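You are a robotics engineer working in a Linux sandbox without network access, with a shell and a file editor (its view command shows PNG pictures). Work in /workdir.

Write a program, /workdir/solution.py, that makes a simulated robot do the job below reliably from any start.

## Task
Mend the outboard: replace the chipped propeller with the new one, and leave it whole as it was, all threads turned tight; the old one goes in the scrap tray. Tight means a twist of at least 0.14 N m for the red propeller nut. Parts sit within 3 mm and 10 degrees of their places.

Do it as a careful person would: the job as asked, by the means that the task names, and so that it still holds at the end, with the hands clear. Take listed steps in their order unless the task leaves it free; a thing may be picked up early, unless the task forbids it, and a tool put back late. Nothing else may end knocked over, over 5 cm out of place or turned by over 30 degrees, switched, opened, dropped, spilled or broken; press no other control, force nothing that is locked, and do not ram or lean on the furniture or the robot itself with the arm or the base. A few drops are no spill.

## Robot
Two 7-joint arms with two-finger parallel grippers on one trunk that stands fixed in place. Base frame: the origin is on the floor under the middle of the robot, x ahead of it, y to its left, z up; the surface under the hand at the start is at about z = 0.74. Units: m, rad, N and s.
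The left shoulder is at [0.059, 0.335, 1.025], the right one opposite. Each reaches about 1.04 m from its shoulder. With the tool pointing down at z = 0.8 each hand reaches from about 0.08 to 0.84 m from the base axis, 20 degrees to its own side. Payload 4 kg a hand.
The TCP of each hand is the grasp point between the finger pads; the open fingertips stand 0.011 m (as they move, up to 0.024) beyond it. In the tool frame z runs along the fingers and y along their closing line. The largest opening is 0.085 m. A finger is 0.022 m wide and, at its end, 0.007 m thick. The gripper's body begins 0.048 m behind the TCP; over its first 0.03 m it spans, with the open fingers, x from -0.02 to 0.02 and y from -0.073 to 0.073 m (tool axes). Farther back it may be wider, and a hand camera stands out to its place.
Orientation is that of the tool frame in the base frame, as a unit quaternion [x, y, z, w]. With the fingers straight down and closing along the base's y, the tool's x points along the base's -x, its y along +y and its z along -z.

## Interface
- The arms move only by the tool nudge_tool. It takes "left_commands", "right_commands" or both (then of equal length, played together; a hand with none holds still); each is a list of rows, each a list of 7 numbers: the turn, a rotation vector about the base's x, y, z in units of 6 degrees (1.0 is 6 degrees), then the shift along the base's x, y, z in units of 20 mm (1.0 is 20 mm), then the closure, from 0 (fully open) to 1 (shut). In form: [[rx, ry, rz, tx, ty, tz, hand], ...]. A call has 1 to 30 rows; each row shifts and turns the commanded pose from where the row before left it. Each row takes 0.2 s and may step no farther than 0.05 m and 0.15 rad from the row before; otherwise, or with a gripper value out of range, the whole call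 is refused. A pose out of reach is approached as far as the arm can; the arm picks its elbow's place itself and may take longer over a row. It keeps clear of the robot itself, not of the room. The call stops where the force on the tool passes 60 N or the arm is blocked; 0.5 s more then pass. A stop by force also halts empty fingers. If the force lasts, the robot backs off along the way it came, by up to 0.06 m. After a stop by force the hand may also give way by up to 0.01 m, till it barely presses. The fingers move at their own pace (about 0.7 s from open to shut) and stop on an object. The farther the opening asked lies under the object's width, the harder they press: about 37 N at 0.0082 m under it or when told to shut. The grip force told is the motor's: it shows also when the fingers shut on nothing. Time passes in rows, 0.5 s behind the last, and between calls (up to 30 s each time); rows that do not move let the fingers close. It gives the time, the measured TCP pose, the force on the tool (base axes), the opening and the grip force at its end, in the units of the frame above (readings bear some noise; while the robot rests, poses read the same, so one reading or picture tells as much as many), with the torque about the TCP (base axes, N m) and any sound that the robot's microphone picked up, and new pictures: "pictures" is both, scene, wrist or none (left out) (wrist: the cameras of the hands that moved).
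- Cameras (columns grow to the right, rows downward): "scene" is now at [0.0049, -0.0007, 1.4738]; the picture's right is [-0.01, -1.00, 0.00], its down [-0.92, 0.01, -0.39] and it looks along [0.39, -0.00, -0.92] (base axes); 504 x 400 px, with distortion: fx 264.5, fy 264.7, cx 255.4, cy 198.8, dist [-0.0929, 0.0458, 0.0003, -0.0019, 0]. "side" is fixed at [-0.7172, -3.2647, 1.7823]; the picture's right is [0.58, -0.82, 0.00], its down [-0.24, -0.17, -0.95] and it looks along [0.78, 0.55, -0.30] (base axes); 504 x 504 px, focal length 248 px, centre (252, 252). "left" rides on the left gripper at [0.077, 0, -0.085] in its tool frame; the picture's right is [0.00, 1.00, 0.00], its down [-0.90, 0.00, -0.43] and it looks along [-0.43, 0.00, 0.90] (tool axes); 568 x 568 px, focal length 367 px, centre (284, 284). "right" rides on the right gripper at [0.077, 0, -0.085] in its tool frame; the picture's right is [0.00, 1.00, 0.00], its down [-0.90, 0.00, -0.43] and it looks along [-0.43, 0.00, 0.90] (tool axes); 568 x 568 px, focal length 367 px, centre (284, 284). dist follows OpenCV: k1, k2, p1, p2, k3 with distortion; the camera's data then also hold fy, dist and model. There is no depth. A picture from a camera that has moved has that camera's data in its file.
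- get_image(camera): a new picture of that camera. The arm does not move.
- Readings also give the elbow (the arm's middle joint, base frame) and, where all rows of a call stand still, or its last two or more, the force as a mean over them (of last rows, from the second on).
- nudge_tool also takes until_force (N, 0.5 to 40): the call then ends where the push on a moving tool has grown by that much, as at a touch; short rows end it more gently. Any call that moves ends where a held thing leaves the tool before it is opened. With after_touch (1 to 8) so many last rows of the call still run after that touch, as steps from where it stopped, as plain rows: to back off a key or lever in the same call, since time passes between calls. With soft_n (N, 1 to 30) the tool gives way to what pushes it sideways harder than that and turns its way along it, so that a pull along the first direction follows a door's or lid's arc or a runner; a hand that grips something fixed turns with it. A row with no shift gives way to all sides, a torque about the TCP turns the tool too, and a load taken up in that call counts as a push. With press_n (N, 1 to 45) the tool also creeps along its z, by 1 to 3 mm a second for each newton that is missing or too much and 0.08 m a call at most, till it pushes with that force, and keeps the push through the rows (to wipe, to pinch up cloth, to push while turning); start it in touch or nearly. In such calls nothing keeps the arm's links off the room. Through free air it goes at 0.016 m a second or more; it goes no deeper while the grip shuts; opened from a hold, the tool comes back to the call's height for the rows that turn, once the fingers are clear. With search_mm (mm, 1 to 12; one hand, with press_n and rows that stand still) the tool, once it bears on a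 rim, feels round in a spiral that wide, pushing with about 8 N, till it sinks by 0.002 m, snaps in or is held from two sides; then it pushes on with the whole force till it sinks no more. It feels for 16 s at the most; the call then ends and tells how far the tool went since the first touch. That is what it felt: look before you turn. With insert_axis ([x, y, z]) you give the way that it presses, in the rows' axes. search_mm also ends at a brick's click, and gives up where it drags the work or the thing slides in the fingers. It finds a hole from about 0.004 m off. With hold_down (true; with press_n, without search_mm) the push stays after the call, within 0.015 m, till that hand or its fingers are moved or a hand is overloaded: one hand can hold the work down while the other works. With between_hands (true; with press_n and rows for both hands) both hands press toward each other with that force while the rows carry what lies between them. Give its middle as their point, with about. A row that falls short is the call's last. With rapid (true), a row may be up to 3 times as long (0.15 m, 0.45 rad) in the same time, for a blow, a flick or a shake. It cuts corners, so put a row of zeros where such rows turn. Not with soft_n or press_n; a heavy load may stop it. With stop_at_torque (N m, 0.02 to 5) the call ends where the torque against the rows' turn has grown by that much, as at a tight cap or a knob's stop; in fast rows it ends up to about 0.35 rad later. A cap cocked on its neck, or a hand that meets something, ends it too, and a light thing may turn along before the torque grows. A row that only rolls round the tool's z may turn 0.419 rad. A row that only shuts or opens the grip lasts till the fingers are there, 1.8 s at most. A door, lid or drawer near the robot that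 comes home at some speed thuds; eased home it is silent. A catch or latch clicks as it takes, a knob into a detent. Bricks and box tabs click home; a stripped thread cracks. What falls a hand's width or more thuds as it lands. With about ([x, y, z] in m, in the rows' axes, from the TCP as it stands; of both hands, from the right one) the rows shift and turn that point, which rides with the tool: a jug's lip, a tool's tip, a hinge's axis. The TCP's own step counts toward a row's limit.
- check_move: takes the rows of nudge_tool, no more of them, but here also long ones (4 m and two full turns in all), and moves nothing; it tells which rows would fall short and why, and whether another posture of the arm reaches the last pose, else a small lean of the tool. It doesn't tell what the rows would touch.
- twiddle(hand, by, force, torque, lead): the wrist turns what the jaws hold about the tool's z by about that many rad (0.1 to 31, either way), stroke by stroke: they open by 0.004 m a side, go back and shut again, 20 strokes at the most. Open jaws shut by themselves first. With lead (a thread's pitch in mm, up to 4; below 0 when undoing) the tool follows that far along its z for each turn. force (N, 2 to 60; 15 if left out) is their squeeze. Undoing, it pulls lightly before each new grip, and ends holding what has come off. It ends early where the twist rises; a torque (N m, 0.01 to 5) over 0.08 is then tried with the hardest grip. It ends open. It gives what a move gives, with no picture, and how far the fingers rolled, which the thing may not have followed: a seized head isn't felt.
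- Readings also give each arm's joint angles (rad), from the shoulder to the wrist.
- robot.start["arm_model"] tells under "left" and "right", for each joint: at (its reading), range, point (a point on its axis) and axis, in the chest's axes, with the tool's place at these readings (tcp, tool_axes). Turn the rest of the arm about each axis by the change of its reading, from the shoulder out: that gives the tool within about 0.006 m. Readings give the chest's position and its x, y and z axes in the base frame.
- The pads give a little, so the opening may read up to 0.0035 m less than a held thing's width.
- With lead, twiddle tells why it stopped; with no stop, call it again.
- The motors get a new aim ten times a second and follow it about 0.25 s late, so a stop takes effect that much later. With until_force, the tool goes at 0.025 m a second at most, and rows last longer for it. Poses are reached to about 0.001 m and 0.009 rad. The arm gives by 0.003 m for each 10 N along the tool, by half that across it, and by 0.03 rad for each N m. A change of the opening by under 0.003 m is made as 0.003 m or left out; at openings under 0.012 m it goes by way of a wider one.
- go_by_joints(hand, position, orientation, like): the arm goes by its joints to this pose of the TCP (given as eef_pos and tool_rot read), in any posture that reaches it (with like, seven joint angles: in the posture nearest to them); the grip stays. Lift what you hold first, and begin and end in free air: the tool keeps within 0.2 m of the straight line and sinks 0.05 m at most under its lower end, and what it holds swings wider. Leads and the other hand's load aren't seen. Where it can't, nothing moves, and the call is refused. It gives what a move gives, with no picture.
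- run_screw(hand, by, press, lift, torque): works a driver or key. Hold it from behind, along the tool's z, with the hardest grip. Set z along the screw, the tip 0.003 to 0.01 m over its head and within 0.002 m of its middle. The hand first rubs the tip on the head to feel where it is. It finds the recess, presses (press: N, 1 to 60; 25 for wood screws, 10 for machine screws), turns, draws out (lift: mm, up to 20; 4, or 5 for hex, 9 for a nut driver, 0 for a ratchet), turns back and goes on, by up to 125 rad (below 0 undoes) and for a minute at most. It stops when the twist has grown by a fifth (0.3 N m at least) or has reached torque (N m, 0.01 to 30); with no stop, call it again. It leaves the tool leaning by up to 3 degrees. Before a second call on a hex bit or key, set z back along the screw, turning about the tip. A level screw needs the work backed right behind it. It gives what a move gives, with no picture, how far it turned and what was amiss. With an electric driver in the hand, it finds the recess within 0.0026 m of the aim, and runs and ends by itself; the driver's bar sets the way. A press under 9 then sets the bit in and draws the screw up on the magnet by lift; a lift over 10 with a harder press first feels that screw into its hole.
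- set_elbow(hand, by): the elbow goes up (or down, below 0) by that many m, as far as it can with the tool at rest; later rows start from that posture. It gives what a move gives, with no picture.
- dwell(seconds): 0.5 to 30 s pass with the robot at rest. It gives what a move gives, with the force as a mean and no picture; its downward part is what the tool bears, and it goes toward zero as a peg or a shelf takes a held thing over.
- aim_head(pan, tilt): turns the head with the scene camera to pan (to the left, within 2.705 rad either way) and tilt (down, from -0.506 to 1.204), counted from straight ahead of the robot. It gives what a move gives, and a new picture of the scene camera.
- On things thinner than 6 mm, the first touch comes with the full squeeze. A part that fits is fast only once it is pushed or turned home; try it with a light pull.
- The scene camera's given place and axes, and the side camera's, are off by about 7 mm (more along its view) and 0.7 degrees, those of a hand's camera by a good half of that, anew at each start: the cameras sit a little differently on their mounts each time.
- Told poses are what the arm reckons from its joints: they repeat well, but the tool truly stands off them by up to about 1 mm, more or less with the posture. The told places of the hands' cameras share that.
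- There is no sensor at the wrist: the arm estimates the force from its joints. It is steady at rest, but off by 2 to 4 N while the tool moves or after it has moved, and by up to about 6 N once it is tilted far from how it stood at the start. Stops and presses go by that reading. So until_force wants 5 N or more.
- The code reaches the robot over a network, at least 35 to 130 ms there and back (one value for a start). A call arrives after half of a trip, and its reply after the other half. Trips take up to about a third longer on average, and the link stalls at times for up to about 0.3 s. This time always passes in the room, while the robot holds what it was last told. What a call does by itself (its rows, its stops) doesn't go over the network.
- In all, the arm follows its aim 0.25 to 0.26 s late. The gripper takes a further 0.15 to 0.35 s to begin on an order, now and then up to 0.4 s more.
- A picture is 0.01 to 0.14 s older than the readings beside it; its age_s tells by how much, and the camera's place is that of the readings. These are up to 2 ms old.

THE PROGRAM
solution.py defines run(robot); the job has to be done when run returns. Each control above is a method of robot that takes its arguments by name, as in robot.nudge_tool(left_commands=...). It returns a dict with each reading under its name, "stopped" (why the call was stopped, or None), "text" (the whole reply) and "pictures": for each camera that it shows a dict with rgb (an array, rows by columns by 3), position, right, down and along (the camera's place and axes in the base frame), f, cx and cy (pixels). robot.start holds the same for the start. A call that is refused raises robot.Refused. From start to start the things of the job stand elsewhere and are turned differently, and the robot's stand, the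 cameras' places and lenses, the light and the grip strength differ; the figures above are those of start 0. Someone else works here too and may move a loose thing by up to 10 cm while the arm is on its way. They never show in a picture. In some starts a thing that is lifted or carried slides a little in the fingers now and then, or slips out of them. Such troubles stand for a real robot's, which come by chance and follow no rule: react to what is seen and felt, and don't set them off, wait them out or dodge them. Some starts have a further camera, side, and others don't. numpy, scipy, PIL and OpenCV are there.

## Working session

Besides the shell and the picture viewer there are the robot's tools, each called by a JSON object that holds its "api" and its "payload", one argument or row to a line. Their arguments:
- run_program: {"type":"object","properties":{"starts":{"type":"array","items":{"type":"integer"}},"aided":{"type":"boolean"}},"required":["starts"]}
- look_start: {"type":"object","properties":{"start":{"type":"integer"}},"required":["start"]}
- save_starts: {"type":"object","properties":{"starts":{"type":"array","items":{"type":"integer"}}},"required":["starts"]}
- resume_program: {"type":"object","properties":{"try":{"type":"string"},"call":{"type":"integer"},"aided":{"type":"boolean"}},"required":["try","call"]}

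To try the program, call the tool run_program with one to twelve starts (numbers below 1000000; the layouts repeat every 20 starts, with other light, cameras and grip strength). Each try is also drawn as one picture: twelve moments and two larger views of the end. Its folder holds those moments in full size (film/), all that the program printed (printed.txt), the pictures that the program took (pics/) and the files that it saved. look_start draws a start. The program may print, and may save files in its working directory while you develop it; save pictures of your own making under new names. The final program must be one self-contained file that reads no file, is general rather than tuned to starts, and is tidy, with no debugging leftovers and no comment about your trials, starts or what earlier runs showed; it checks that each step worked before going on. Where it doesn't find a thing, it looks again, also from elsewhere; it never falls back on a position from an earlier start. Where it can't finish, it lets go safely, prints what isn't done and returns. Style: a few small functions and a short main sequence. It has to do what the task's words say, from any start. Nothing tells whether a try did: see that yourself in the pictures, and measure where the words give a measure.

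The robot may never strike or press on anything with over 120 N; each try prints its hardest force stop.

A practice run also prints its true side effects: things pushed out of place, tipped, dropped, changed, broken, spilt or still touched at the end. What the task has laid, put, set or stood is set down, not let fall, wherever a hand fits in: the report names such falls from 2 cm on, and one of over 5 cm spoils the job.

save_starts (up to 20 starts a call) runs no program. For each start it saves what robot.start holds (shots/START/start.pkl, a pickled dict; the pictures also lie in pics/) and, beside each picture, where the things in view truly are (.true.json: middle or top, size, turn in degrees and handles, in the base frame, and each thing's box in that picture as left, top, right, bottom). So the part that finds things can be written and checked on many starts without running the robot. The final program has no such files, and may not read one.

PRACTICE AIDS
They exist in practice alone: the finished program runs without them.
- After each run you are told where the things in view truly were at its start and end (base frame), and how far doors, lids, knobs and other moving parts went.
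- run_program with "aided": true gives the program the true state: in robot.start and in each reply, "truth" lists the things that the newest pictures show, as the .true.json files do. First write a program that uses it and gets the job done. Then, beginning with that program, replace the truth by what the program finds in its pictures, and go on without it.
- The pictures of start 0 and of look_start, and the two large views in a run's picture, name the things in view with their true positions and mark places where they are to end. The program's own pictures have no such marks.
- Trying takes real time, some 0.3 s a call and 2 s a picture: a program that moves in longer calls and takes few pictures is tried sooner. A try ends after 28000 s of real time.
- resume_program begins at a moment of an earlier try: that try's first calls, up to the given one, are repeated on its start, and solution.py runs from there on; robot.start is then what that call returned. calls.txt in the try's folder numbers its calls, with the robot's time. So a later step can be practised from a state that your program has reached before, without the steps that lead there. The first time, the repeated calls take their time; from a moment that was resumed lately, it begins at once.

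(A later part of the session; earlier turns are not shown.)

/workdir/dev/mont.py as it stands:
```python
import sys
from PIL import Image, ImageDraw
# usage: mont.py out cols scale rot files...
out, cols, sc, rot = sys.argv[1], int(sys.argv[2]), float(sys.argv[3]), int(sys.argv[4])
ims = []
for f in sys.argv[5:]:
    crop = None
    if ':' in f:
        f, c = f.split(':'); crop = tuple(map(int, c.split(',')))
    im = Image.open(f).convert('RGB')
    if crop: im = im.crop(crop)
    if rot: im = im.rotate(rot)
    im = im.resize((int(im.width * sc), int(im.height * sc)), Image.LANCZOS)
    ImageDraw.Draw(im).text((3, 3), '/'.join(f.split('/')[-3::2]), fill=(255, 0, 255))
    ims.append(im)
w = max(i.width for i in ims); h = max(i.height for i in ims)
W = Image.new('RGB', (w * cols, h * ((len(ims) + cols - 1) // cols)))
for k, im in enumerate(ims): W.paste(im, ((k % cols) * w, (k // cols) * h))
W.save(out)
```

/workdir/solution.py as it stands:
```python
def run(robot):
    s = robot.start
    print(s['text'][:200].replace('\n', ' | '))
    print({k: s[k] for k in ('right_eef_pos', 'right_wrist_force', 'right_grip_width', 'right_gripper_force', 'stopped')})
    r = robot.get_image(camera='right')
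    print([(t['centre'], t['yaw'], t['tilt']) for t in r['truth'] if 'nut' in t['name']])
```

{"api": "resume_program", "payload": {
  "try": "052_start205",
  "call": 64,
  "aided": true
}}

```text
start 205: the program ran to its end; ended at 317 s after 1 calls; force stops 0; side effects: propeller nut is still touched; picture: runs/058_start205/film.png
truly, at the start (base frame, m): new propeller middle [0.459, 0.261, 0.757], turned -121.0 degrees; brass thrust washer middle [0.423, -0.005, 0.866], turned -90.0 degrees; zinc anode middle [0.423, -0.005, 0.877], turned -90.0 degrees; red propeller nut middle [0.423, -0.005, 0.893], turned -90.0 degrees; chipped propeller middle [0.423, -0.005, 0.845], turned -90.0 degrees; scrap tray top [0.423, -0.267, 0.743], turned 90.0 degrees; scrap tray middle [0.423, -0.267, 0.755], turned -90.0 degrees; electric outboard leaflet middle [0.707, -0.093, 0.873], turned -87.0 degrees
truly, at the end (base frame, m): new propeller middle [0.459, 0.261, 0.757], turned -121.0 degrees; zinc anode middle [0.423, -0.005, 0.877], turned -90.0 degrees; red propeller nut middle [0.423, -0.005, 0.905], turned -21.0 degrees; chipped propeller middle [0.423, -0.005, 0.845], turned -90.0 degrees; scrap tray top [0.423, -0.267, 0.743], turned 90.0 degrees; electric outboard leaflet middle [0.707, -0.093, 0.873], turned -87.0 degrees; scrap tray middle [0.423, -0.267, 0.755], turned -90.0 degrees; distributor cap middle [0.513, 0.62, 0.79], turned -90.0 degrees
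clock: 316.5 | left_eef_pos: [0.4203, 0.3464, 0.9896] | left_tool_rot: [-0.248, 0.969, 0.0, -0.004] | left_wrist_force: [0.7, 1.5, 0.8] | left_wrist_torque: [-0.19, -0.09, -0.17] | left_grip_width: 0.0852 | left_
{'right_eef_pos': [0.423, -0.0055, 0.9214], 'right_wrist_force': [0.2, -0.2, 0.1], 'right_grip_width': 0.0317, 'right_gripper_force': 31.8, 'stopped': None}
[([0.423, -0.005, 0.905], -21.0, 0)]
```

{"api": "resume_program", "payload": {
  "try": "052_start205",
  "call": 65,
  "aided": true
}}

```text
start 205: the program ran to its end; ended at 318 s after 1 calls; force stops 0; side effects: propeller nut is still touched; picture: runs/059_start205/film.png
truly, at the start (base frame, m): new propeller middle [0.459, 0.261, 0.757], turned -121.0 degrees; brass thrust washer middle [0.423, -0.005, 0.866], turned -90.0 degrees; zinc anode middle [0.423, -0.005, 0.877], turned -90.0 degrees; red propeller nut middle [0.423, -0.005, 0.893], turned -90.0 degrees; chipped propeller middle [0.423, -0.005, 0.845], turned -90.0 degrees; scrap tray top [0.423, -0.267, 0.743], turned 90.0 degrees; scrap tray middle [0.423, -0.267, 0.755], turned -90.0 degrees; electric outboard leaflet middle [0.707, -0.093, 0.873], turned -87.0 degrees
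truly, at the end (base frame, m): new propeller middle [0.459, 0.261, 0.757], turned -121.0 degrees; zinc anode middle [0.423, -0.005, 0.877], turned -90.0 degrees; red propeller nut middle [0.423, -0.005, 0.92], turned -21.0 degrees; chipped propeller middle [0.423, -0.005, 0.845], turned -90.0 degrees; scrap tray top [0.423, -0.267, 0.743], turned 90.0 degrees; electric outboard leaflet middle [0.707, -0.093, 0.873], turned -87.0 degrees; scrap tray middle [0.423, -0.267, 0.755], turned -90.0 degrees; distributor cap middle [0.513, 0.62, 0.79], turned -90.0 degrees
clock: 317.5 | left_eef_pos: [0.4203, 0.3464, 0.9896] | left_tool_rot: [-0.248, 0.969, 0.0, -0.004] | left_wrist_force: [0.8, 1.7, 0.6] | left_wrist_torque: [-0.19, -0.08, -0.16] | left_grip_width: 0.0852 | left_
{'right_eef_pos': [0.4231, -0.0053, 0.9366], 'right_wrist_force': [0.2, -1.2, -0.6], 'right_grip_width': 0.0317, 'right_gripper_force': 31.8, 'stopped': None}
[([0.423, -0.005, 0.92], -21.0, 1)]
```

```bash
cd /workdir/runs; python3 ../dev/mont.py /tmp/a.png 3 0.75 0 $(for r in 058 059 056; do ls ${r}_start205/pics/*_right.png | tail -1; done); grep -h -E "slid|slip" 0[45]*/log.txt | grep -v "^#" | sort | uniq -c; grep -h -E "w 0\.0[2-5][0-9]* (1[0-9]|2[0-7])\.[0-9] E" 044*/log.txt 051*/log.txt | sed 's/  */ /g' | cut -c1-170 | head -40
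```

```text
      2 The anode: it has slipped from the fingers.
      1 The chipped propeller: it has slid in the fingers.
      1 The chipped propeller: it has slipped from the fingers.
      2 The new propeller: it has slipped from the fingers.
      5 The washer: it has slipped from the fingers.
      2 chip: it has slipped from the finger
      2 wash: it has slipped from the finger
#59 t104 nudge_t r [0.4723, 0.045, 0.9112] [-0.1 -0.3 0.3] F [-2.6, 0.9, 0.5] w 0.0317 26.8 E 1.3029 
#64 t320 twiddle r {'by': -25, 'force': 30, 'lead': -1.5, 'torque': 0.6} [0.4726, 0.045, 0.9238] [49.1 -0.6 0.1] F [-0.8, 0.3, -1.4] w 0.0317 26.2 E 1.3062 STOP it has co
#65 t322 nudge_t r {'until_force': 12} [0.4727, 0.0452, 0.9211] [49.1 -0.5 0. ] F [-0.6, -0.2, -0.4] w 0.0317 26.4 E 1.3051 
#66 t322 nudge_t r [0.4725, 0.045, 0.9363] [49.2 0.2 0.1] F [-1.6, -0.1, 0.4] w 0.0317 27.2 E 1.307 
#67 t325 nudge_t r [0.3621, -0.0257, 0.9364] [ 0.3 -0.5 0.2] F [-2.5, 0.8, -1.3] w 0.0317 26.8 E 1.3931 
#68 t327 nudge_t r [0.3618, -0.025, 0.8121] [-0. 0.1 -0.2] F [-1.9, -0.2, 0.5] w 0.0317 26.0 E 1.346 
#69 t333 nudge_t r {'until_force': 6} [0.3622, -0.0249, 0.766] [-0. 0.1 -0.2] F [-0.9, 0.3, 0.2] w 0.0317 26.9 E 1.322 STOP stopped in row 26 (right hand): the force on t
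#82 t354 nudge_t r [0.472, 0.0451, 0.8947] [-0.2 0. 0.2] F [-0.6, 1.7, 1.0] w 0.0372 26.4 E 1.313 
#83 t357 nudge_t r {'until_force': 12} [0.4723, 0.0446, 0.9181] [-0.2 0. 0.2] F [-1.6, 1.5, -3.2] w 0.0372 26.4 E 1.321 
#84 t358 nudge_t r [0.472, 0.0453, 0.934] [-0.2 0. 0.2] F [-1.2, 1.1, -2.3] w 0.0372 26.9 E 1.325 
#85 t360 nudge_t r [0.362, 0.0445, 0.9339] [ 0.2 0.2 -0.2] F [-1.1, 0.2, -0.8] w 0.0372 27.1 E 1.366 
#86 t362 nudge_t r [0.3621, 0.045, 0.8096] [ 0.2 -0.1 -0. ] F [-1.7, 1.3, -0.7] w 0.0372 26.2 E 1.3199 
#87 t367 nudge_t r {'until_force': 6} [0.3614, 0.0443, 0.7649] [ 0.2 -0.2 -0. ] F [-1.8, 0.2, 0.3] w 0.0372 26.9 E 1.2981 STOP stopped in row 25 (right hand): the force o
#100 t389 nudge_t r [0.4723, 0.0455, 0.8865] [ 0.2 -0.1 0.1] F [-1.1, 0.0, 0.5] w 0.0293 26.5 E 1.3093 
#101 t393 nudge_t r {'until_force': 12} [0.4722, 0.0458, 0.9194] [ 0.2 -0.1 0.1] F [-1.1, 1.3, -1.3] w 0.0293 27.1 E 1.3198 
#102 t394 nudge_t r [0.472, 0.0455, 0.9327] [ 0.2 -0.1 0.1] F [-0.5, 1.1, -0.5] w 0.0293 27.1 E 1.3242 
#103 t396 nudge_t r [0.362, 0.1145, 0.9344] [0.1 0.3 0.1] F [0.1, 0.6, -1.4] w 0.0293 27.1 E 1.3359 
#104 t397 nudge_t r [0.3621, 0.1149, 0.8088] [-0.3 -0. -0.1] F [-0.7, 2.1, 0.0] w 0.0293 26.4 E 1.2899 
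#105 t403 nudge_t r {'until_force': 6} [0.3623, 0.1146, 0.7646] [-0.3 -0. -0.1] F [-2.0, -0.3, -1.1] w 0.0293 26.9 E 1.268 STOP stopped in row 26 (right hand): the force 
#120 t436 nudge_t r [0.4729, 0.0371, 0.8693] [-90.3 40.5 -0. ] F [0.8, -1.9, 0.0] w 0.0511 26.9 E 1.2739 
#121 t443 nudge_t r {'until_force': 40} [0.472, 0.037, 0.9154] [-90.3 39.9 -0.2] F [4.7, 2.7, -20.8] w 0.0511 27.3 E 1.2979 
#123 t447 nudge_t r {'until_force': 40} [0.4712, 0.0375, 0.9467] [-90.3 40.5 -0. ] F [-1.3, -0.9, -1.0] w 0.0511 27.0 E 1.3101 
#124 t448 nudge_t r [0.4721, 0.038, 0.9511] [-90.3 39.9 -0. ] F [-0.6, -1.0, -1.3] w 0.0511 26.5 E 1.313 
#126 t454 nudge_t r [0.471, -0.2157, 0.9508] [-90.5 40.1 -0.4] F [-0.2, 0.4, -1.6] w 0.0511 26.7 E 1.278 
#128 t460 nudge_t r [0.4705, -0.2156, 0.8267] [-90.6 40. 0.1] F [-0.9, -2.0, -1.3] w 0.0511 26.4 E 1.217 
#129 t465 nudge_t r {'until_force': 6} [0.4709, -0.2152, 0.7856] [-90.8 39.9 -0. ] F [-1.0, -0.6, 0.0] w 0.0511 27.0 E 1.191 STOP stopped in row 24 (right hand): the forc
#148 t507 nudge_t l [0.4136, 0.2226, 0.7787] [80.3 0.3 0.1] F [-1.5, 1.1, 1.2] w 0.0509 26.7 E 1.1818 
#149 t510 nudge_t l [0.4131, 0.2229, 0.9476] [80.3 -0.1 -0.2] F [1.1, 1.3, -1.8] w 0.0509 26.4 E 1.274 
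#150 t512 nudge_t l [0.4734, 0.0463, 0.9476] [89.7 -0.3 0. ] F [-0.1, 1.6, -1.4] w 0.0509 26.8 E 1.2598 
#152 t514 nudge_t l [0.4729, 0.0455, 0.9414] [90.2 0.2 0.2] F [1.4, 0.5, -0.6] w 0.0509 26.9 E 1.2569 
#153 t517 nudge_t l {'until_force': 8} [0.4737, 0.0458, 0.9286] [90.2 0.2 0.2] F [-0.4, 0.6, 0.3] w 0.0509 26.5 E 1.253 STOP stopped in row 8 (left hand): the force on th
#154 t523 nudge_t l {'until_force': 36} [0.4732, 0.0448, 0.8641] [90.2 0.3 -0.2] F [-2.1, 4.7, 25.0] w 0.0509 27.3 E 1.2271 
#171 t560 nudge_t r [0.3629, 0.1153, 0.765] [ 0. -0.1 -0.5] F [-1.1, 0.8, -0.6] w 0.0293 27.1 E 1.224 
#172 t563 nudge_t r [0.3627, 0.1149, 0.9344] [ 0. -0.2 -0.2] F [-3.0, 1.2, -1.4] w 0.0293 26.5 E 1.2989 
#173 t564 nudge_t r [0.4716, 0.0444, 0.934] [ 0.1 -0. 0.5] F [-1.4, -0.3, -2.5] w 0.0293 27.2 E 1.2889 
#175 t566 nudge_t r [0.4705, 0.0455, 0.9289] [0. 0.2 0. ] F [-0.6, -1.0, -1.7] w 0.0293 26.8 E 1.2861 
#176 t571 nudge_t r {'until_force': 8} [0.4718, 0.0451, 0.8908] [-0.1 -0.1 0. ] F [2.8, -1.2, 2.0] w 0.0293 27.4 E 1.2709 
#203 t629 nudge_t r [0.362, 0.0439, 0.7654] [-45.6 -0.2 -0.1] F [-0.9, 0.9, 0.1] w 0.0384 27.1 E 1.2831 
#204 t632 nudge_t r [0.3615, 0.0441, 0.934] [-45.8 0.2 -0.1] F [0.9, -1.4, -1.4] w 0.0384 26.7 E 1.352 
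#205 t634 nudge_t r [0.4726, 0.0448, 0.9342] [-0.1 -0.1 -0.1] F [-2.0, -0.4, -1.9] w 0.0384 26.7 E 1.29 
```

View /tmp/a.png

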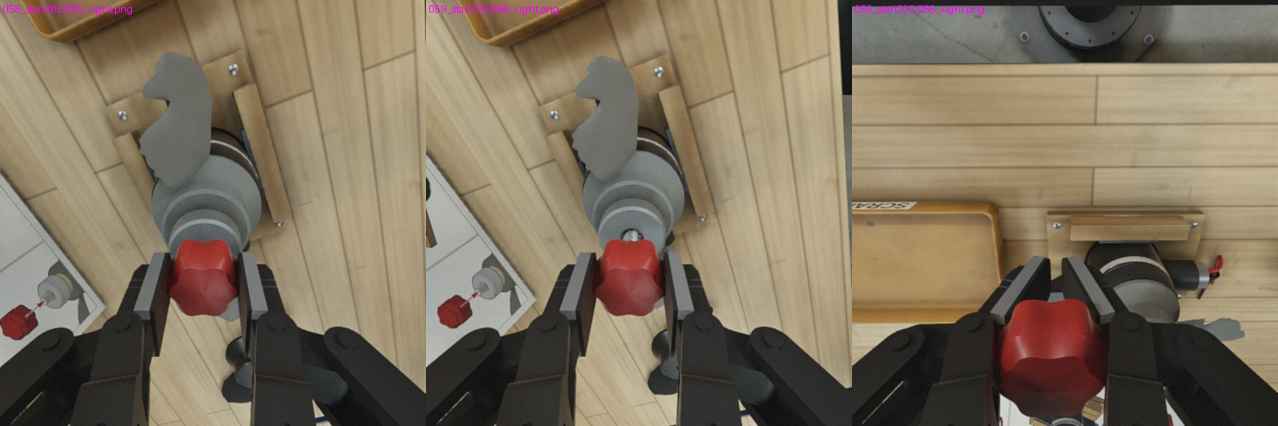

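```bash
cd /workdir && cp dev/final_1.py solution.py && wc -l solution.py && cat solution.py | sed -n 1,420p
```

```text
807 solution.py
"""Replace the outboard's chipped propeller.

The right hand strips the shaft, parks the small parts on the bench and scraps the old
propeller; the left hand fits the new one; the right hand builds the stack up again.
A pose is [x, y, z, yaw, pitch, roll] of the middle of a part's underside.
"""
from collections import namedtuple
from contextlib import suppress
from types import SimpleNamespace

import cv2
import numpy as np
from scipy.optimize import least_squares
from scipy.sparse import csr_array
from scipy.sparse.csgraph import dijkstra
from scipy.spatial import cKDTree
from scipy.spatial.transform import Rotation as Rot

BENCH = 0.74
TRAY_FLOOR = BENCH + 0.003
SHAFT_TIP = BENCH + 0.154
CARRY = SHAFT_TIP + 0.015       # height of a carried part's underside
CORD_END = 1.41                 # a pull cord hangs down to here, beside the left arm
PITCH_MM = 1.5
LEAN = 0.7                      # a hand that leans so lets the shoulder pull a tight propeller off
TIGHT = 0.25                    # N m on the nut
GOOD = 0.42                     # a match from here on is the thing itself
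SWIVELS = (0, 0, -0.8, 0.8, 0, -1.5, 1.5, 0)    # the hand's extra yaw, try after try
ELBOW_OUT = (-0.9, 0.4, -0.9, 1.5, 0.3, 1.5, 2.3)   # the right arm's joints, clear of their limits
ELBOW_LOW = (-0.93, 0.9, -1.71, 1.72)               # the left arm's first joints, under the cord
QUARTER = np.pi / 2
UP = np.array([0.0, 0.0, 1.0])


class Trouble(Exception):
    """A step did not work."""


# ---------------------------------------------------------------- the parts

ALL, NEAR, SIDES = (-2, 2), (0.3, 2), (-0.7, 0.2)


def loop(points, shown=ALL):
    """An edge as rows of point, tangent, and the range of cosines toward the camera in which it shows."""
    tangents = np.roll(points, -1, 0) - np.roll(points, 1, 0)
    tangents /= np.linalg.norm(tangents, axis=1)[:, None]
    return np.c_[points, tangents, np.tile(shown, (len(points), 1))]


def ring(radius, z, shown=ALL, lobes=0.0, n=48):
    a = np.linspace(0, 2 * np.pi, n, endpoint=False)
    r = radius - lobes * np.cos(6 * a)
    return loop(np.c_[r * np.cos(a), r * np.sin(a), np.full(n, z)], shown)


def outline(corners, shown=ALL, between=3):
    corners = np.array(corners) / 1000
    at = np.arange(len(corners) * between) / between
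    return loop(np.transpose([np.interp(at, range(len(corners)), c, period=len(corners)) for c in corners.T]), shown)


def rectangle(x, y, z, shown=ALL):
    return outline([(x, y, z), (-x, y, z), (-x, -y, z), (x, -y, z)], shown, between=16)


BLADE = outline([(43, -18.6, 4), (57.5, -25, 4), (63, -27, 4.6), (79, -28, 7), (90, -21.3, 11.6), (92, -10.3, 14.6),
                 (84.3, 3.6, 18.4), (77, 11.4, 21), (65, 17.7, 23), (50, 18, 25.4), (44, 16.7, 26.6)])[1:-3]

# seat: height of the underside on the shaft; hold: height of the TCP over the underside;
# side: where, from the shaft, it is put aside or first looked for.
Part = namedtuple("Part", "name width height seat hold side tint good rims")
NUT = Part("nut", 0.0316, 0.019, BENCH + 0.144, 0.027, (-0.11, -0.07), (0.95, 0.1), GOOD, np.vstack([
    ring(0.0126, 0.018, ALL, 0.001), ring(0.016, 0.013, SIDES, 0.0015), ring(0.0158, 0.0015, NEAR, 0.0015)]))
ANODE = Part("anode", 0.0372, 0.014, BENCH + 0.130, 0.025, (-0.11, 0.0), (0.0, 0.0), 0.38, np.vstack([
    ring(0.0173, 0.014), ring(0.0186, 0.0124), ring(0.0186, 0.0014, NEAR), ring(0.0065, 0.014, n=24)]))
WASHER = Part("washer", 0.0292, 0.008, BENCH + 0.122, 0.025, (-0.11, 0.07), (0.28, 0.72), 0.38, np.vstack([
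    ring(0.0146, 0.0072, (-2, 0.3)), ring(0.0146, 0.0008, (0, 2)), ring(0.0056, 0.0078, (0, 2))]))
NEW = Part("new propeller", 0.0512, 0.034, BENCH + 0.088, 0.039, (0.02, 0.24), (0.0, 0.0), 0.35, np.vstack([
    ring(0.0235, 0.034), ring(0.0255, 0.032), ring(0.036, 0.002, (-0.4, 2)), ring(0.0053, 0.034, n=24),
    BLADE, BLADE * [-1, -1, 1, -1, -1, 1, 1, 1]]))
OLD = NEW._replace(name="chipped propeller", hold=0.041, side=(0.0, -0.26), tint=(0.04, 0.06), good=0.25)
TRAY = np.vstack([rectangle(124, 74, 30), rectangle(122, 72, 0, NEAR)])


# ---------------------------------------------------------------- cameras

def corrected(pic, fix):
    """The picture with its camera shifted and turned by the error of its mount."""
    axes = np.array([pic["right"], pic["down"], pic["along"]]).T
    right, down, along = (axes @ Rot.from_rotvec(fix[3:]).as_matrix()).T
    return dict(pic, position=pic["position"] + axes @ fix[:3], right=right, down=down, along=along)


def project(pic, points):
    d = np.asarray(points) - pic["position"]
    depth = np.maximum(d @ pic["along"], 1e-3)
    x, y = d @ pic["right"] / depth, d @ pic["down"] / depth
    if "dist" in pic:
        k1, k2, p1, p2, k3 = pic["dist"]
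        r = x * x + y * y
        gain = 1 + k1 * r + k2 * r ** 2 + k3 * r ** 3
        x, y = (x * gain + 2 * p1 * x * y + p2 * (r + 2 * x * x),
                y * gain + 2 * p2 * x * y + p1 * (r + 2 * y * y))
    return np.stack([pic["f"] * x + pic["cx"], pic.get("fy", pic["f"]) * y + pic["cy"]], -1)


def on_plane(pic, pixel, z):
    lens = np.array([[pic["f"], 0, pic["cx"]], [0, pic.get("fy", pic["f"]), pic["cy"]], [0, 0, 1]])
    dist = np.array(pic.get("dist", np.zeros(5)), float)
    x, y = cv2.undistortPoints(np.array([[pixel]], float), lens, dist)[0, 0]
    ray = x * pic["right"] + y * pic["down"] + pic["along"]
    return pic["position"] + ray * (z - pic["position"][2]) / ray[2]


def sample(image, pixels):
    return cv2.remap(image, pixels.astype(np.float32), None, cv2.INTER_LINEAR)


def calibrate(sightings, z, sideways, lengthways):
    """From (picture, point) sightings of one point at height z, which are good to these shares
    of their range: the mount's error, and the point's x and y."""
    def misses(v):
        rows = [v[:6] / [0.004, 0.004, 0.008, 0.008, 0.008, 0.008]]
        for pic, seen in sightings:
            true, point = corrected(pic, v[:6]), np.r_[v[6:], z]
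            ratio = np.linalg.norm(point - true["position"]) / np.linalg.norm(seen - pic["position"])
            rows += [(project(true, point) - project(pic, seen)) / pic["f"] / sideways, [np.log(ratio) / lengthways]]
        return np.concatenate(rows)
    best = least_squares(misses, np.r_[np.zeros(6), sightings[0][1][:2]], x_scale=0.01, loss="soft_l1", f_scale=2)
    return best.x[:6], best.x[6:]


# ---------------------------------------------------------------- finding things

def edges(pic, blur):
    """The structure tensor of the picture's colour edges."""
    light = cv2.GaussianBlur(np.log(pic["rgb"].astype(np.float32) + 25), (0, 0), blur)
    gy, gx = np.gradient(light * blur, axis=(0, 1))
    return np.dstack([(gx * gx).sum(2), (gx * gy).sum(2), (gy * gy).sum(2)])


def placed(rims, poses):
    turn = Rot.from_euler("ZYX", poses[:, 3:]).as_matrix().transpose(0, 2, 1)
    return rims[:, :3] @ turn + poses[:, None, :3], rims[:, 3:6] @ turn


def match(pic, tensor, rims, poses):
    """For each pose, from 0 to 1, how well the rims lie on edges of the picture."""
    points, tangents = placed(rims, poses)
    pixels = project(pic, points)
    run = project(pic, points + 0.0005 * tangents) - pixels
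    tx, ty = np.moveaxis(run / (np.linalg.norm(run, axis=-1, keepdims=True) + 1e-9), -1, 0)
    xx, xy, yy = np.moveaxis(sample(tensor, pixels), -1, 0)
    across = np.clip(xx * ty * ty - 2 * xy * tx * ty + yy * tx * tx, 0, None)
    strength = np.clip(np.sqrt(across) - np.sqrt(np.clip(xx + yy - across, 0, None)), 0, None)
    out, view = (points - poses[:, None, :3])[..., :2], (pic["position"] - points)[..., :2]
    facing = (out * view).sum(-1) / (np.linalg.norm(out, axis=-1) * np.linalg.norm(view, axis=-1) + 1e-9)
    weight = np.clip(4 * np.minimum(facing - rims[:, 6], rims[:, 7] - facing), 0, 1)
    return (weight * strength / (strength + 0.08)).sum(1) / weight.sum(1)


def refine(pic, rims, pose, spread):
    """The pose near the given one that matches best, and its match."""
    rng = np.random.default_rng(0)
    cov = np.diag(np.square(spread))
    for blur in (2.0, 1.3, 0.9):
        tensor = edges(pic, blur)
        for _ in range(6):
            poses = rng.multivariate_normal(pose, cov, 400, check_valid="ignore")
            scores = match(pic, tensor, rims, poses)
            best = poses[np.argsort(scores)[-40:]]
            pose, cov = best.mean(0), 0.25 * cov + np.cov(best.T)
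    return pose, scores.max()


def search(pic, rims, near, reach, step=0.002, lean=0.0):
    """The best pose, and its match, with x, y, z and yaw within their reach of this one."""
    offsets = [np.arange(-r, r + 1e-6, s) for r, s in zip([*reach, 0, 0], [step, step, step, 0.1, 1, 1])]
    poses = near + np.stack(np.meshgrid(*offsets), -1).reshape(-1, 6)
    tensor, hub = edges(pic, 2.0), rims[np.hypot(rims[:, 0], rims[:, 1]) < 0.04]
    chunks = np.array_split(poses, len(poses) // 2000 + 1)
    scores = np.concatenate([match(pic, tensor, hub if len(hub) else rims, chunk) for chunk in chunks])
    spread, found = [*np.minimum(reach[:3], step), 0.03, lean, lean], []
    for _ in range(3):
        pose = poses[scores.argmax()]
        scores[np.linalg.norm(poses[:, :3] - pose[:3], axis=1) < 2.5 * step] = 0
        turned = pose + np.outer(np.arange(-QUARTER, QUARTER, 0.04), [0, 0, 0, 1, 0, 0])
        found.append(refine(pic, rims, turned[match(pic, tensor, rims, turned).argmax()], spread))
    return max(found, key=lambda fit: fit[1])


def colours(pic, points):
    """At these points, the tint (log red over green, green over blue) and the log brightness against the bench."""
    light = np.log(sample(cv2.blur(pic["rgb"], (3, 3)).astype(np.float32), project(pic, points)) + 8)
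    return -np.diff(light), light[..., 1] - np.log(np.quantile(pic["rgb"][..., 1], 0.75) + 8)


def has_colour(pic, part, pose):
    """Whether the part's tint shows somewhat inside its outer rims; of the propellers, the new one is dark."""
    tint, shade = colours(pic, placed(part.rims[:, :6] * [0.7, 0.7, 1, 1, 1, 1], pose[None])[0])
    radius = np.hypot(part.rims[:, 0], part.rims[:, 1])
    off = np.linalg.norm(np.median(tint[0, radius >= np.quantile(radius, 0.75)], axis=0) - part.tint)
    dark = np.quantile(shade, 0.25) < -0.82
    return off < (0.35 if dark else 0.25) and part.name != (OLD if dark else NEW).name


def patches(pic, part, shaft):
    """Poses of the patches of the part's colour and length on the free bench; the yaw is that of their length."""
    x, y = np.meshgrid(np.arange(-0.2, 0.13, 0.001), np.arange(-0.5, 0.5, 0.001))
    tint, shade = colours(pic, np.dstack([shaft[0] + x, shaft[1] + y, np.full_like(x, BENCH + 0.022)]))
    vivid = np.linalg.norm(part.tint)
    alike = np.linalg.norm(tint - part.tint, axis=-1) < 0.12 + 0.11 * vivid
    alike &= (vivid > 0.2) | (abs(shade + 0.27) < 0.42)
    alike = cv2.morphologyEx(alike.astype(np.uint8), cv2.MORPH_CLOSE, np.ones((3, 3)))
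    alike = cv2.morphologyEx(alike, cv2.MORPH_OPEN, np.ones((5, 5)))
    shortest, longest, fill = (135, 200, 0.45) if part is OLD else (600 * part.width, 1100 * part.width, 0.72)
    for contour in cv2.findContours(alike, cv2.RETR_EXTERNAL, cv2.CHAIN_APPROX_NONE)[0]:
        (u, v), (a, b), angle = cv2.minAreaRect(contour)
        dx, dy = x[0, int(u)], y[int(v), 0]
        sized = shortest < max(a, b) < longest and min(a, b) > 700 * part.height
        if sized and cv2.contourArea(contour) > fill * a * b and dx < 0.085 and (abs(dx) > 0.065 or abs(dy) > 0.09):
            yield np.r_[shaft + [dx, dy], BENCH, np.radians(angle + 90 * (b > a)), 0, 0]


def red_spots(pic, z):
    """The middles of the red patches that have about the nut's size, were they at this height."""
    r, g, b = cv2.GaussianBlur(pic["rgb"].astype(np.float32), (0, 0), 0.7).transpose(2, 0, 1)
    red = ((r > 1.7 * g + 4) & (g - b < 0.25 * (r - b))).astype(np.uint8)
    red = cv2.morphologyEx(red, cv2.MORPH_OPEN, np.ones((3, 3)))
    spots = []
    for contour in cv2.findContours(red, cv2.RETR_EXTERNAL, cv2.CHAIN_APPROX_NONE)[0]:
        m = cv2.moments(cv2.convexHull(contour))
        if m["m00"] > 20:
            spot = on_plane(pic, (m["m10"] / m["m00"], m["m01"] / m["m00"]), z)
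            ray = spot - pic["position"]
            depth = ray @ pic["along"]
            size = (2 * np.sqrt(m["m00"] / np.pi) + 1) / pic["f"] * np.sqrt(abs(depth) ** 3 / np.linalg.norm(ray))
            if depth > 0 and 0.026 < size < 0.045:
                spots.append(spot)
    return spots


def cord_line(pic):
    """The upright plane through the camera and the tan cord as (normal, offset), if it shows."""
    bearings = np.arctan2(pic["along"][1], pic["along"][0]) + np.radians(np.arange(-46, 46, 0.1))
    b, rise = np.meshgrid(bearings, np.radians(np.arange(36)))
    rays = np.stack([np.cos(b), np.sin(b), np.tan(rise)], -1)
    rgb = sample(pic["rgb"].astype(np.float32), project(pic, pic["position"] + rays))
    warm = np.median(rgb[..., 0] - rgb[..., 2], axis=0)
    ridge = warm[25:-25] - np.maximum(warm[:-50], warm[50:])
    k = np.argmax(ridge)
    if ridge[k] < 12:
        return None
    weights = np.clip((warm[k:k + 51] - warm[k + 25]) / ridge[k] + 0.7, 0, 0.4)
    bearing = np.average(bearings[k:k + 51], weights=weights)
    normal = np.array([-np.sin(bearing), np.cos(bearing)])
    return np.r_[normal, normal @ pic["position"][:2]]


def survey(robot):
    """With the head camera: its mount's error, the nut on the outboard, and the cord (far off if there is none)."""
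    def views(*aims):
        return [robot.aim_head(pan=pan, tilt=tilt)["pictures"]["scene"] for pan, tilt in aims]
    z = NUT.seat + NUT.height / 2
    pics = [robot.start["pictures"]["scene"]] + views((-0.75, 1.0), (0.0, 0.5), (0.75, 1.0))
    spots = [(pic, spot) for pic in pics for spot in red_spots(pic, z) if abs(spot[1]) < 0.4 and 0.25 < spot[0] < 0.85]
    groups = [[(pic, spot) for pic, spot in spots if np.linalg.norm(spot - other) < 0.045] for _, other in spots]
    groups = [group for group in groups if len(group) > 1]
    if not groups:
        raise Trouble("the red nut is nowhere to be seen")
    nearest = min(groups, key=lambda group: np.mean([spot[0] for _, spot in group]) - 0.01 * len(group))
    fix, nut = calibrate(nearest, z, 0.0012, np.inf)
    lines = [cord_line(corrected(pic, fix)) for pic in views((1.5, 0.0), (1.1, 0.0), (0.7, 0.0), (0.3, 0.0))]
    lines = np.array([line for line in lines if line is not None])
    cord = np.linalg.lstsq(lines[:, :2], lines[:, 2], rcond=None)[0] if len(lines) > 1 else np.full(2, np.inf)
    robot.aim_head(pan=0.0, tilt=1.0)
    return fix, nut, cord


# ---------------------------------------------------------------- moving

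def upright(yaw):
    """Fingers straight down; at yaw 0 they close along y."""
    return Rot.from_euler("z", yaw) * Rot.from_quat([0, 1, 0, 0])


def wrapped(angle, period):
    return (angle + period / 2) % period - period / 2


class Hand:
    """One arm with its camera. Its wrist turns freely toward yaws of the sign of `side`."""

    def __init__(self, robot, name, known):
        self.robot, self.name, self.known = robot, name, known
        self.side = 1 if name == "left" else -1
        self.state = robot.start
        self.opening = 0.085
        self.lean = 0.0
        self.hold = 0.0             # height of the TCP over the underside of what it holds
        self.fix = np.zeros(6)      # error of the camera's mount
        self.shaft = None           # the shaft's x and y as this arm reckons them
        self.under_cord = False

    def read(self, key):
        return np.array(self.state[f"{self.name}_{key}"])

    @property
    def pos(self):
        return self.read("eef_pos")

    @property
    def rot(self):
        return Rot.from_quat(self.read("tool_rot"))

    @property
    def yaw(self):
        x, about = self.rot.apply([-1, 0, 0]), self.side * (2.5 - self.read("joint angles")[6])
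        return about + wrapped(np.arctan2(x[1], x[0]) - about, 2 * np.pi)

    def look(self):
        reply = self.robot.get_image(camera=self.name)
        return corrected(reply["pictures"][self.name], self.fix)

    def play(self, turn, shift, shares, **options):
        """Turn and shift the tool, each row making its share of the way. Tells why it stopped."""
        closure = float(np.clip(1 - self.opening / 0.085, 0, 1))
        whole = np.r_[np.divide(turn, np.radians(6)), np.divide(shift, 0.02)]
        rows = [[*(share * whole).tolist(), closure] for share in shares]
        for k in range(0, len(rows), 30):
            self.state = self.robot.nudge_tool(**{f"{self.name}_commands": rows[k:k + 30]}, **options)
            if "left the tool" in (self.state["stopped"] or ""):
                raise Trouble("it has slipped from the fingers")
            if self.state["stopped"]:
                return self.state["stopped"]
        return None

    def set_elbow(self, by):
        self.state = self.robot.set_elbow(hand=self.name, by=float(by))

    def glide(self, turn, shift, step):
        """One smooth move, with the elbow kept under the cord."""
        elbow = self.read("elbow")[2] + 0.1 * max(turn[2], 0) + 0.6 * max(shift[2], 0)
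        if self.under_cord and elbow > CORD_END - 0.1:
            self.set_elbow(CORD_END - 0.13 - elbow)
        n = int(1.3 * max(np.linalg.norm(shift) / step, np.linalg.norm(turn) / 0.14)) + 1
        pace = np.minimum(1.0, 1.4 * np.sin(np.pi * (np.arange(n) + 0.5) / n))
        return self.play(turn, shift, [*(pace / pace.sum()), 0])

    def go(self, pos, yaw=None, within=0.004, step=0.035):
        """Move in free air, and correct what is left over until the TCP is within so much."""
        yaw = self.yaw if yaw is None else yaw
        goal = upright(yaw) * Rot.from_euler("y", self.lean)
        pieces = int(abs(yaw - self.yaw) / 0.6) + 1 if self.under_cord else 1
        for to_go in range(pieces, -4, -1):
            spin = (yaw - self.yaw) * UP
            turn = spin + (Rot.from_rotvec(-spin) * goal * self.rot.inv()).as_rotvec()
            stopped = self.glide(turn / max(to_go, 1), (pos - self.pos) / max(to_go, 1), step)
            miss = max(np.linalg.norm(pos - self.pos), 0.06 * (goal * self.rot.inv()).magnitude())
            if stopped or miss < within:
                break
        if miss > 0.01:
            raise Trouble(f"the {self.name} hand did not get to {np.round(pos, 3)}: {stopped}")

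    def go_by_joints(self, pos, yaw, like):
        self.state = self.robot.go_by_joints(hand=self.name, position=list(map(float, pos)),
                                             orientation=upright(yaw).as_quat().tolist(), like=list(map(float, like)))
        if self.state["stopped"]:
            raise Trouble(f"the {self.name} arm did not get into its posture: {self.state['stopped']}")

    def feel(self, shift, force=6):
        """Shift the tool slowly; true if something is met on the way."""
        n = min(30, int(np.linalg.norm(shift) / 0.002) + 1)
        return bool(self.play(np.zeros(3), shift, [1 / n] * n, until_force=force))

    def feel_to(self, z, force=6):
        return self.feel((z - self.pos[2]) * UP, force)

    def rise(self, z, step=0.02):
        if z > self.pos[2] + 0.002:
            self.go(np.r_[self.pos[:2], z], step=step)

    def hover(self, xy, z, yaw):
        """Bring the empty hand up, then open and upright over this place."""
        self.rise(z)
        self.opening = 0.085
        if self.lean:
            self.lean = 0.0
            self.go(self.pos)
        self.go(np.r_[xy, z], yaw)

    def grip(self, opening):
        self.opening = opening
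        self.play(np.zeros(3), np.zeros(3), [0])

    def twiddle(self, by, torque):
        lead = float(np.sign(by)) * PITCH_MM
        self.state = self.robot.twiddle(hand=self.name, by=by, force=30, lead=lead, torque=torque)
        self.opening = 0 if self.read("gripper_force") > 5 else float(self.read("grip_width"))
        return self.state["stopped"] or ""

    @property
    def gripping(self):
        return self.opening == 0 and self.read("grip_width") > 0.012 and self.read("gripper_force") > 5

    def holds(self, part):
        return self.gripping and abs(self.read("grip_width") - part.width) < 0.003

    def rest(self):
        self.hover([0.42, self.shaft[1] + self.side * 0.35], 0.99, self.side * 0.5)


def left_arm(start, angles):
    """For each row of joint angles, the left arm's elbow, wrist and TCP, and the tool's axes."""
    model = start["arm_model"]["left"]
    turn, shift, joints = np.eye(3), np.array(start["chest position"]), []
    for angle, at, point, axis in zip(np.reshape(angles, (-1, 7)).T, model["at"], model["point"], model["axis"]):
        joints.append(turn @ point + shift)
        turn = turn @ Rot.from_rotvec(np.outer(angle - at, axis)).as_matrix()
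```

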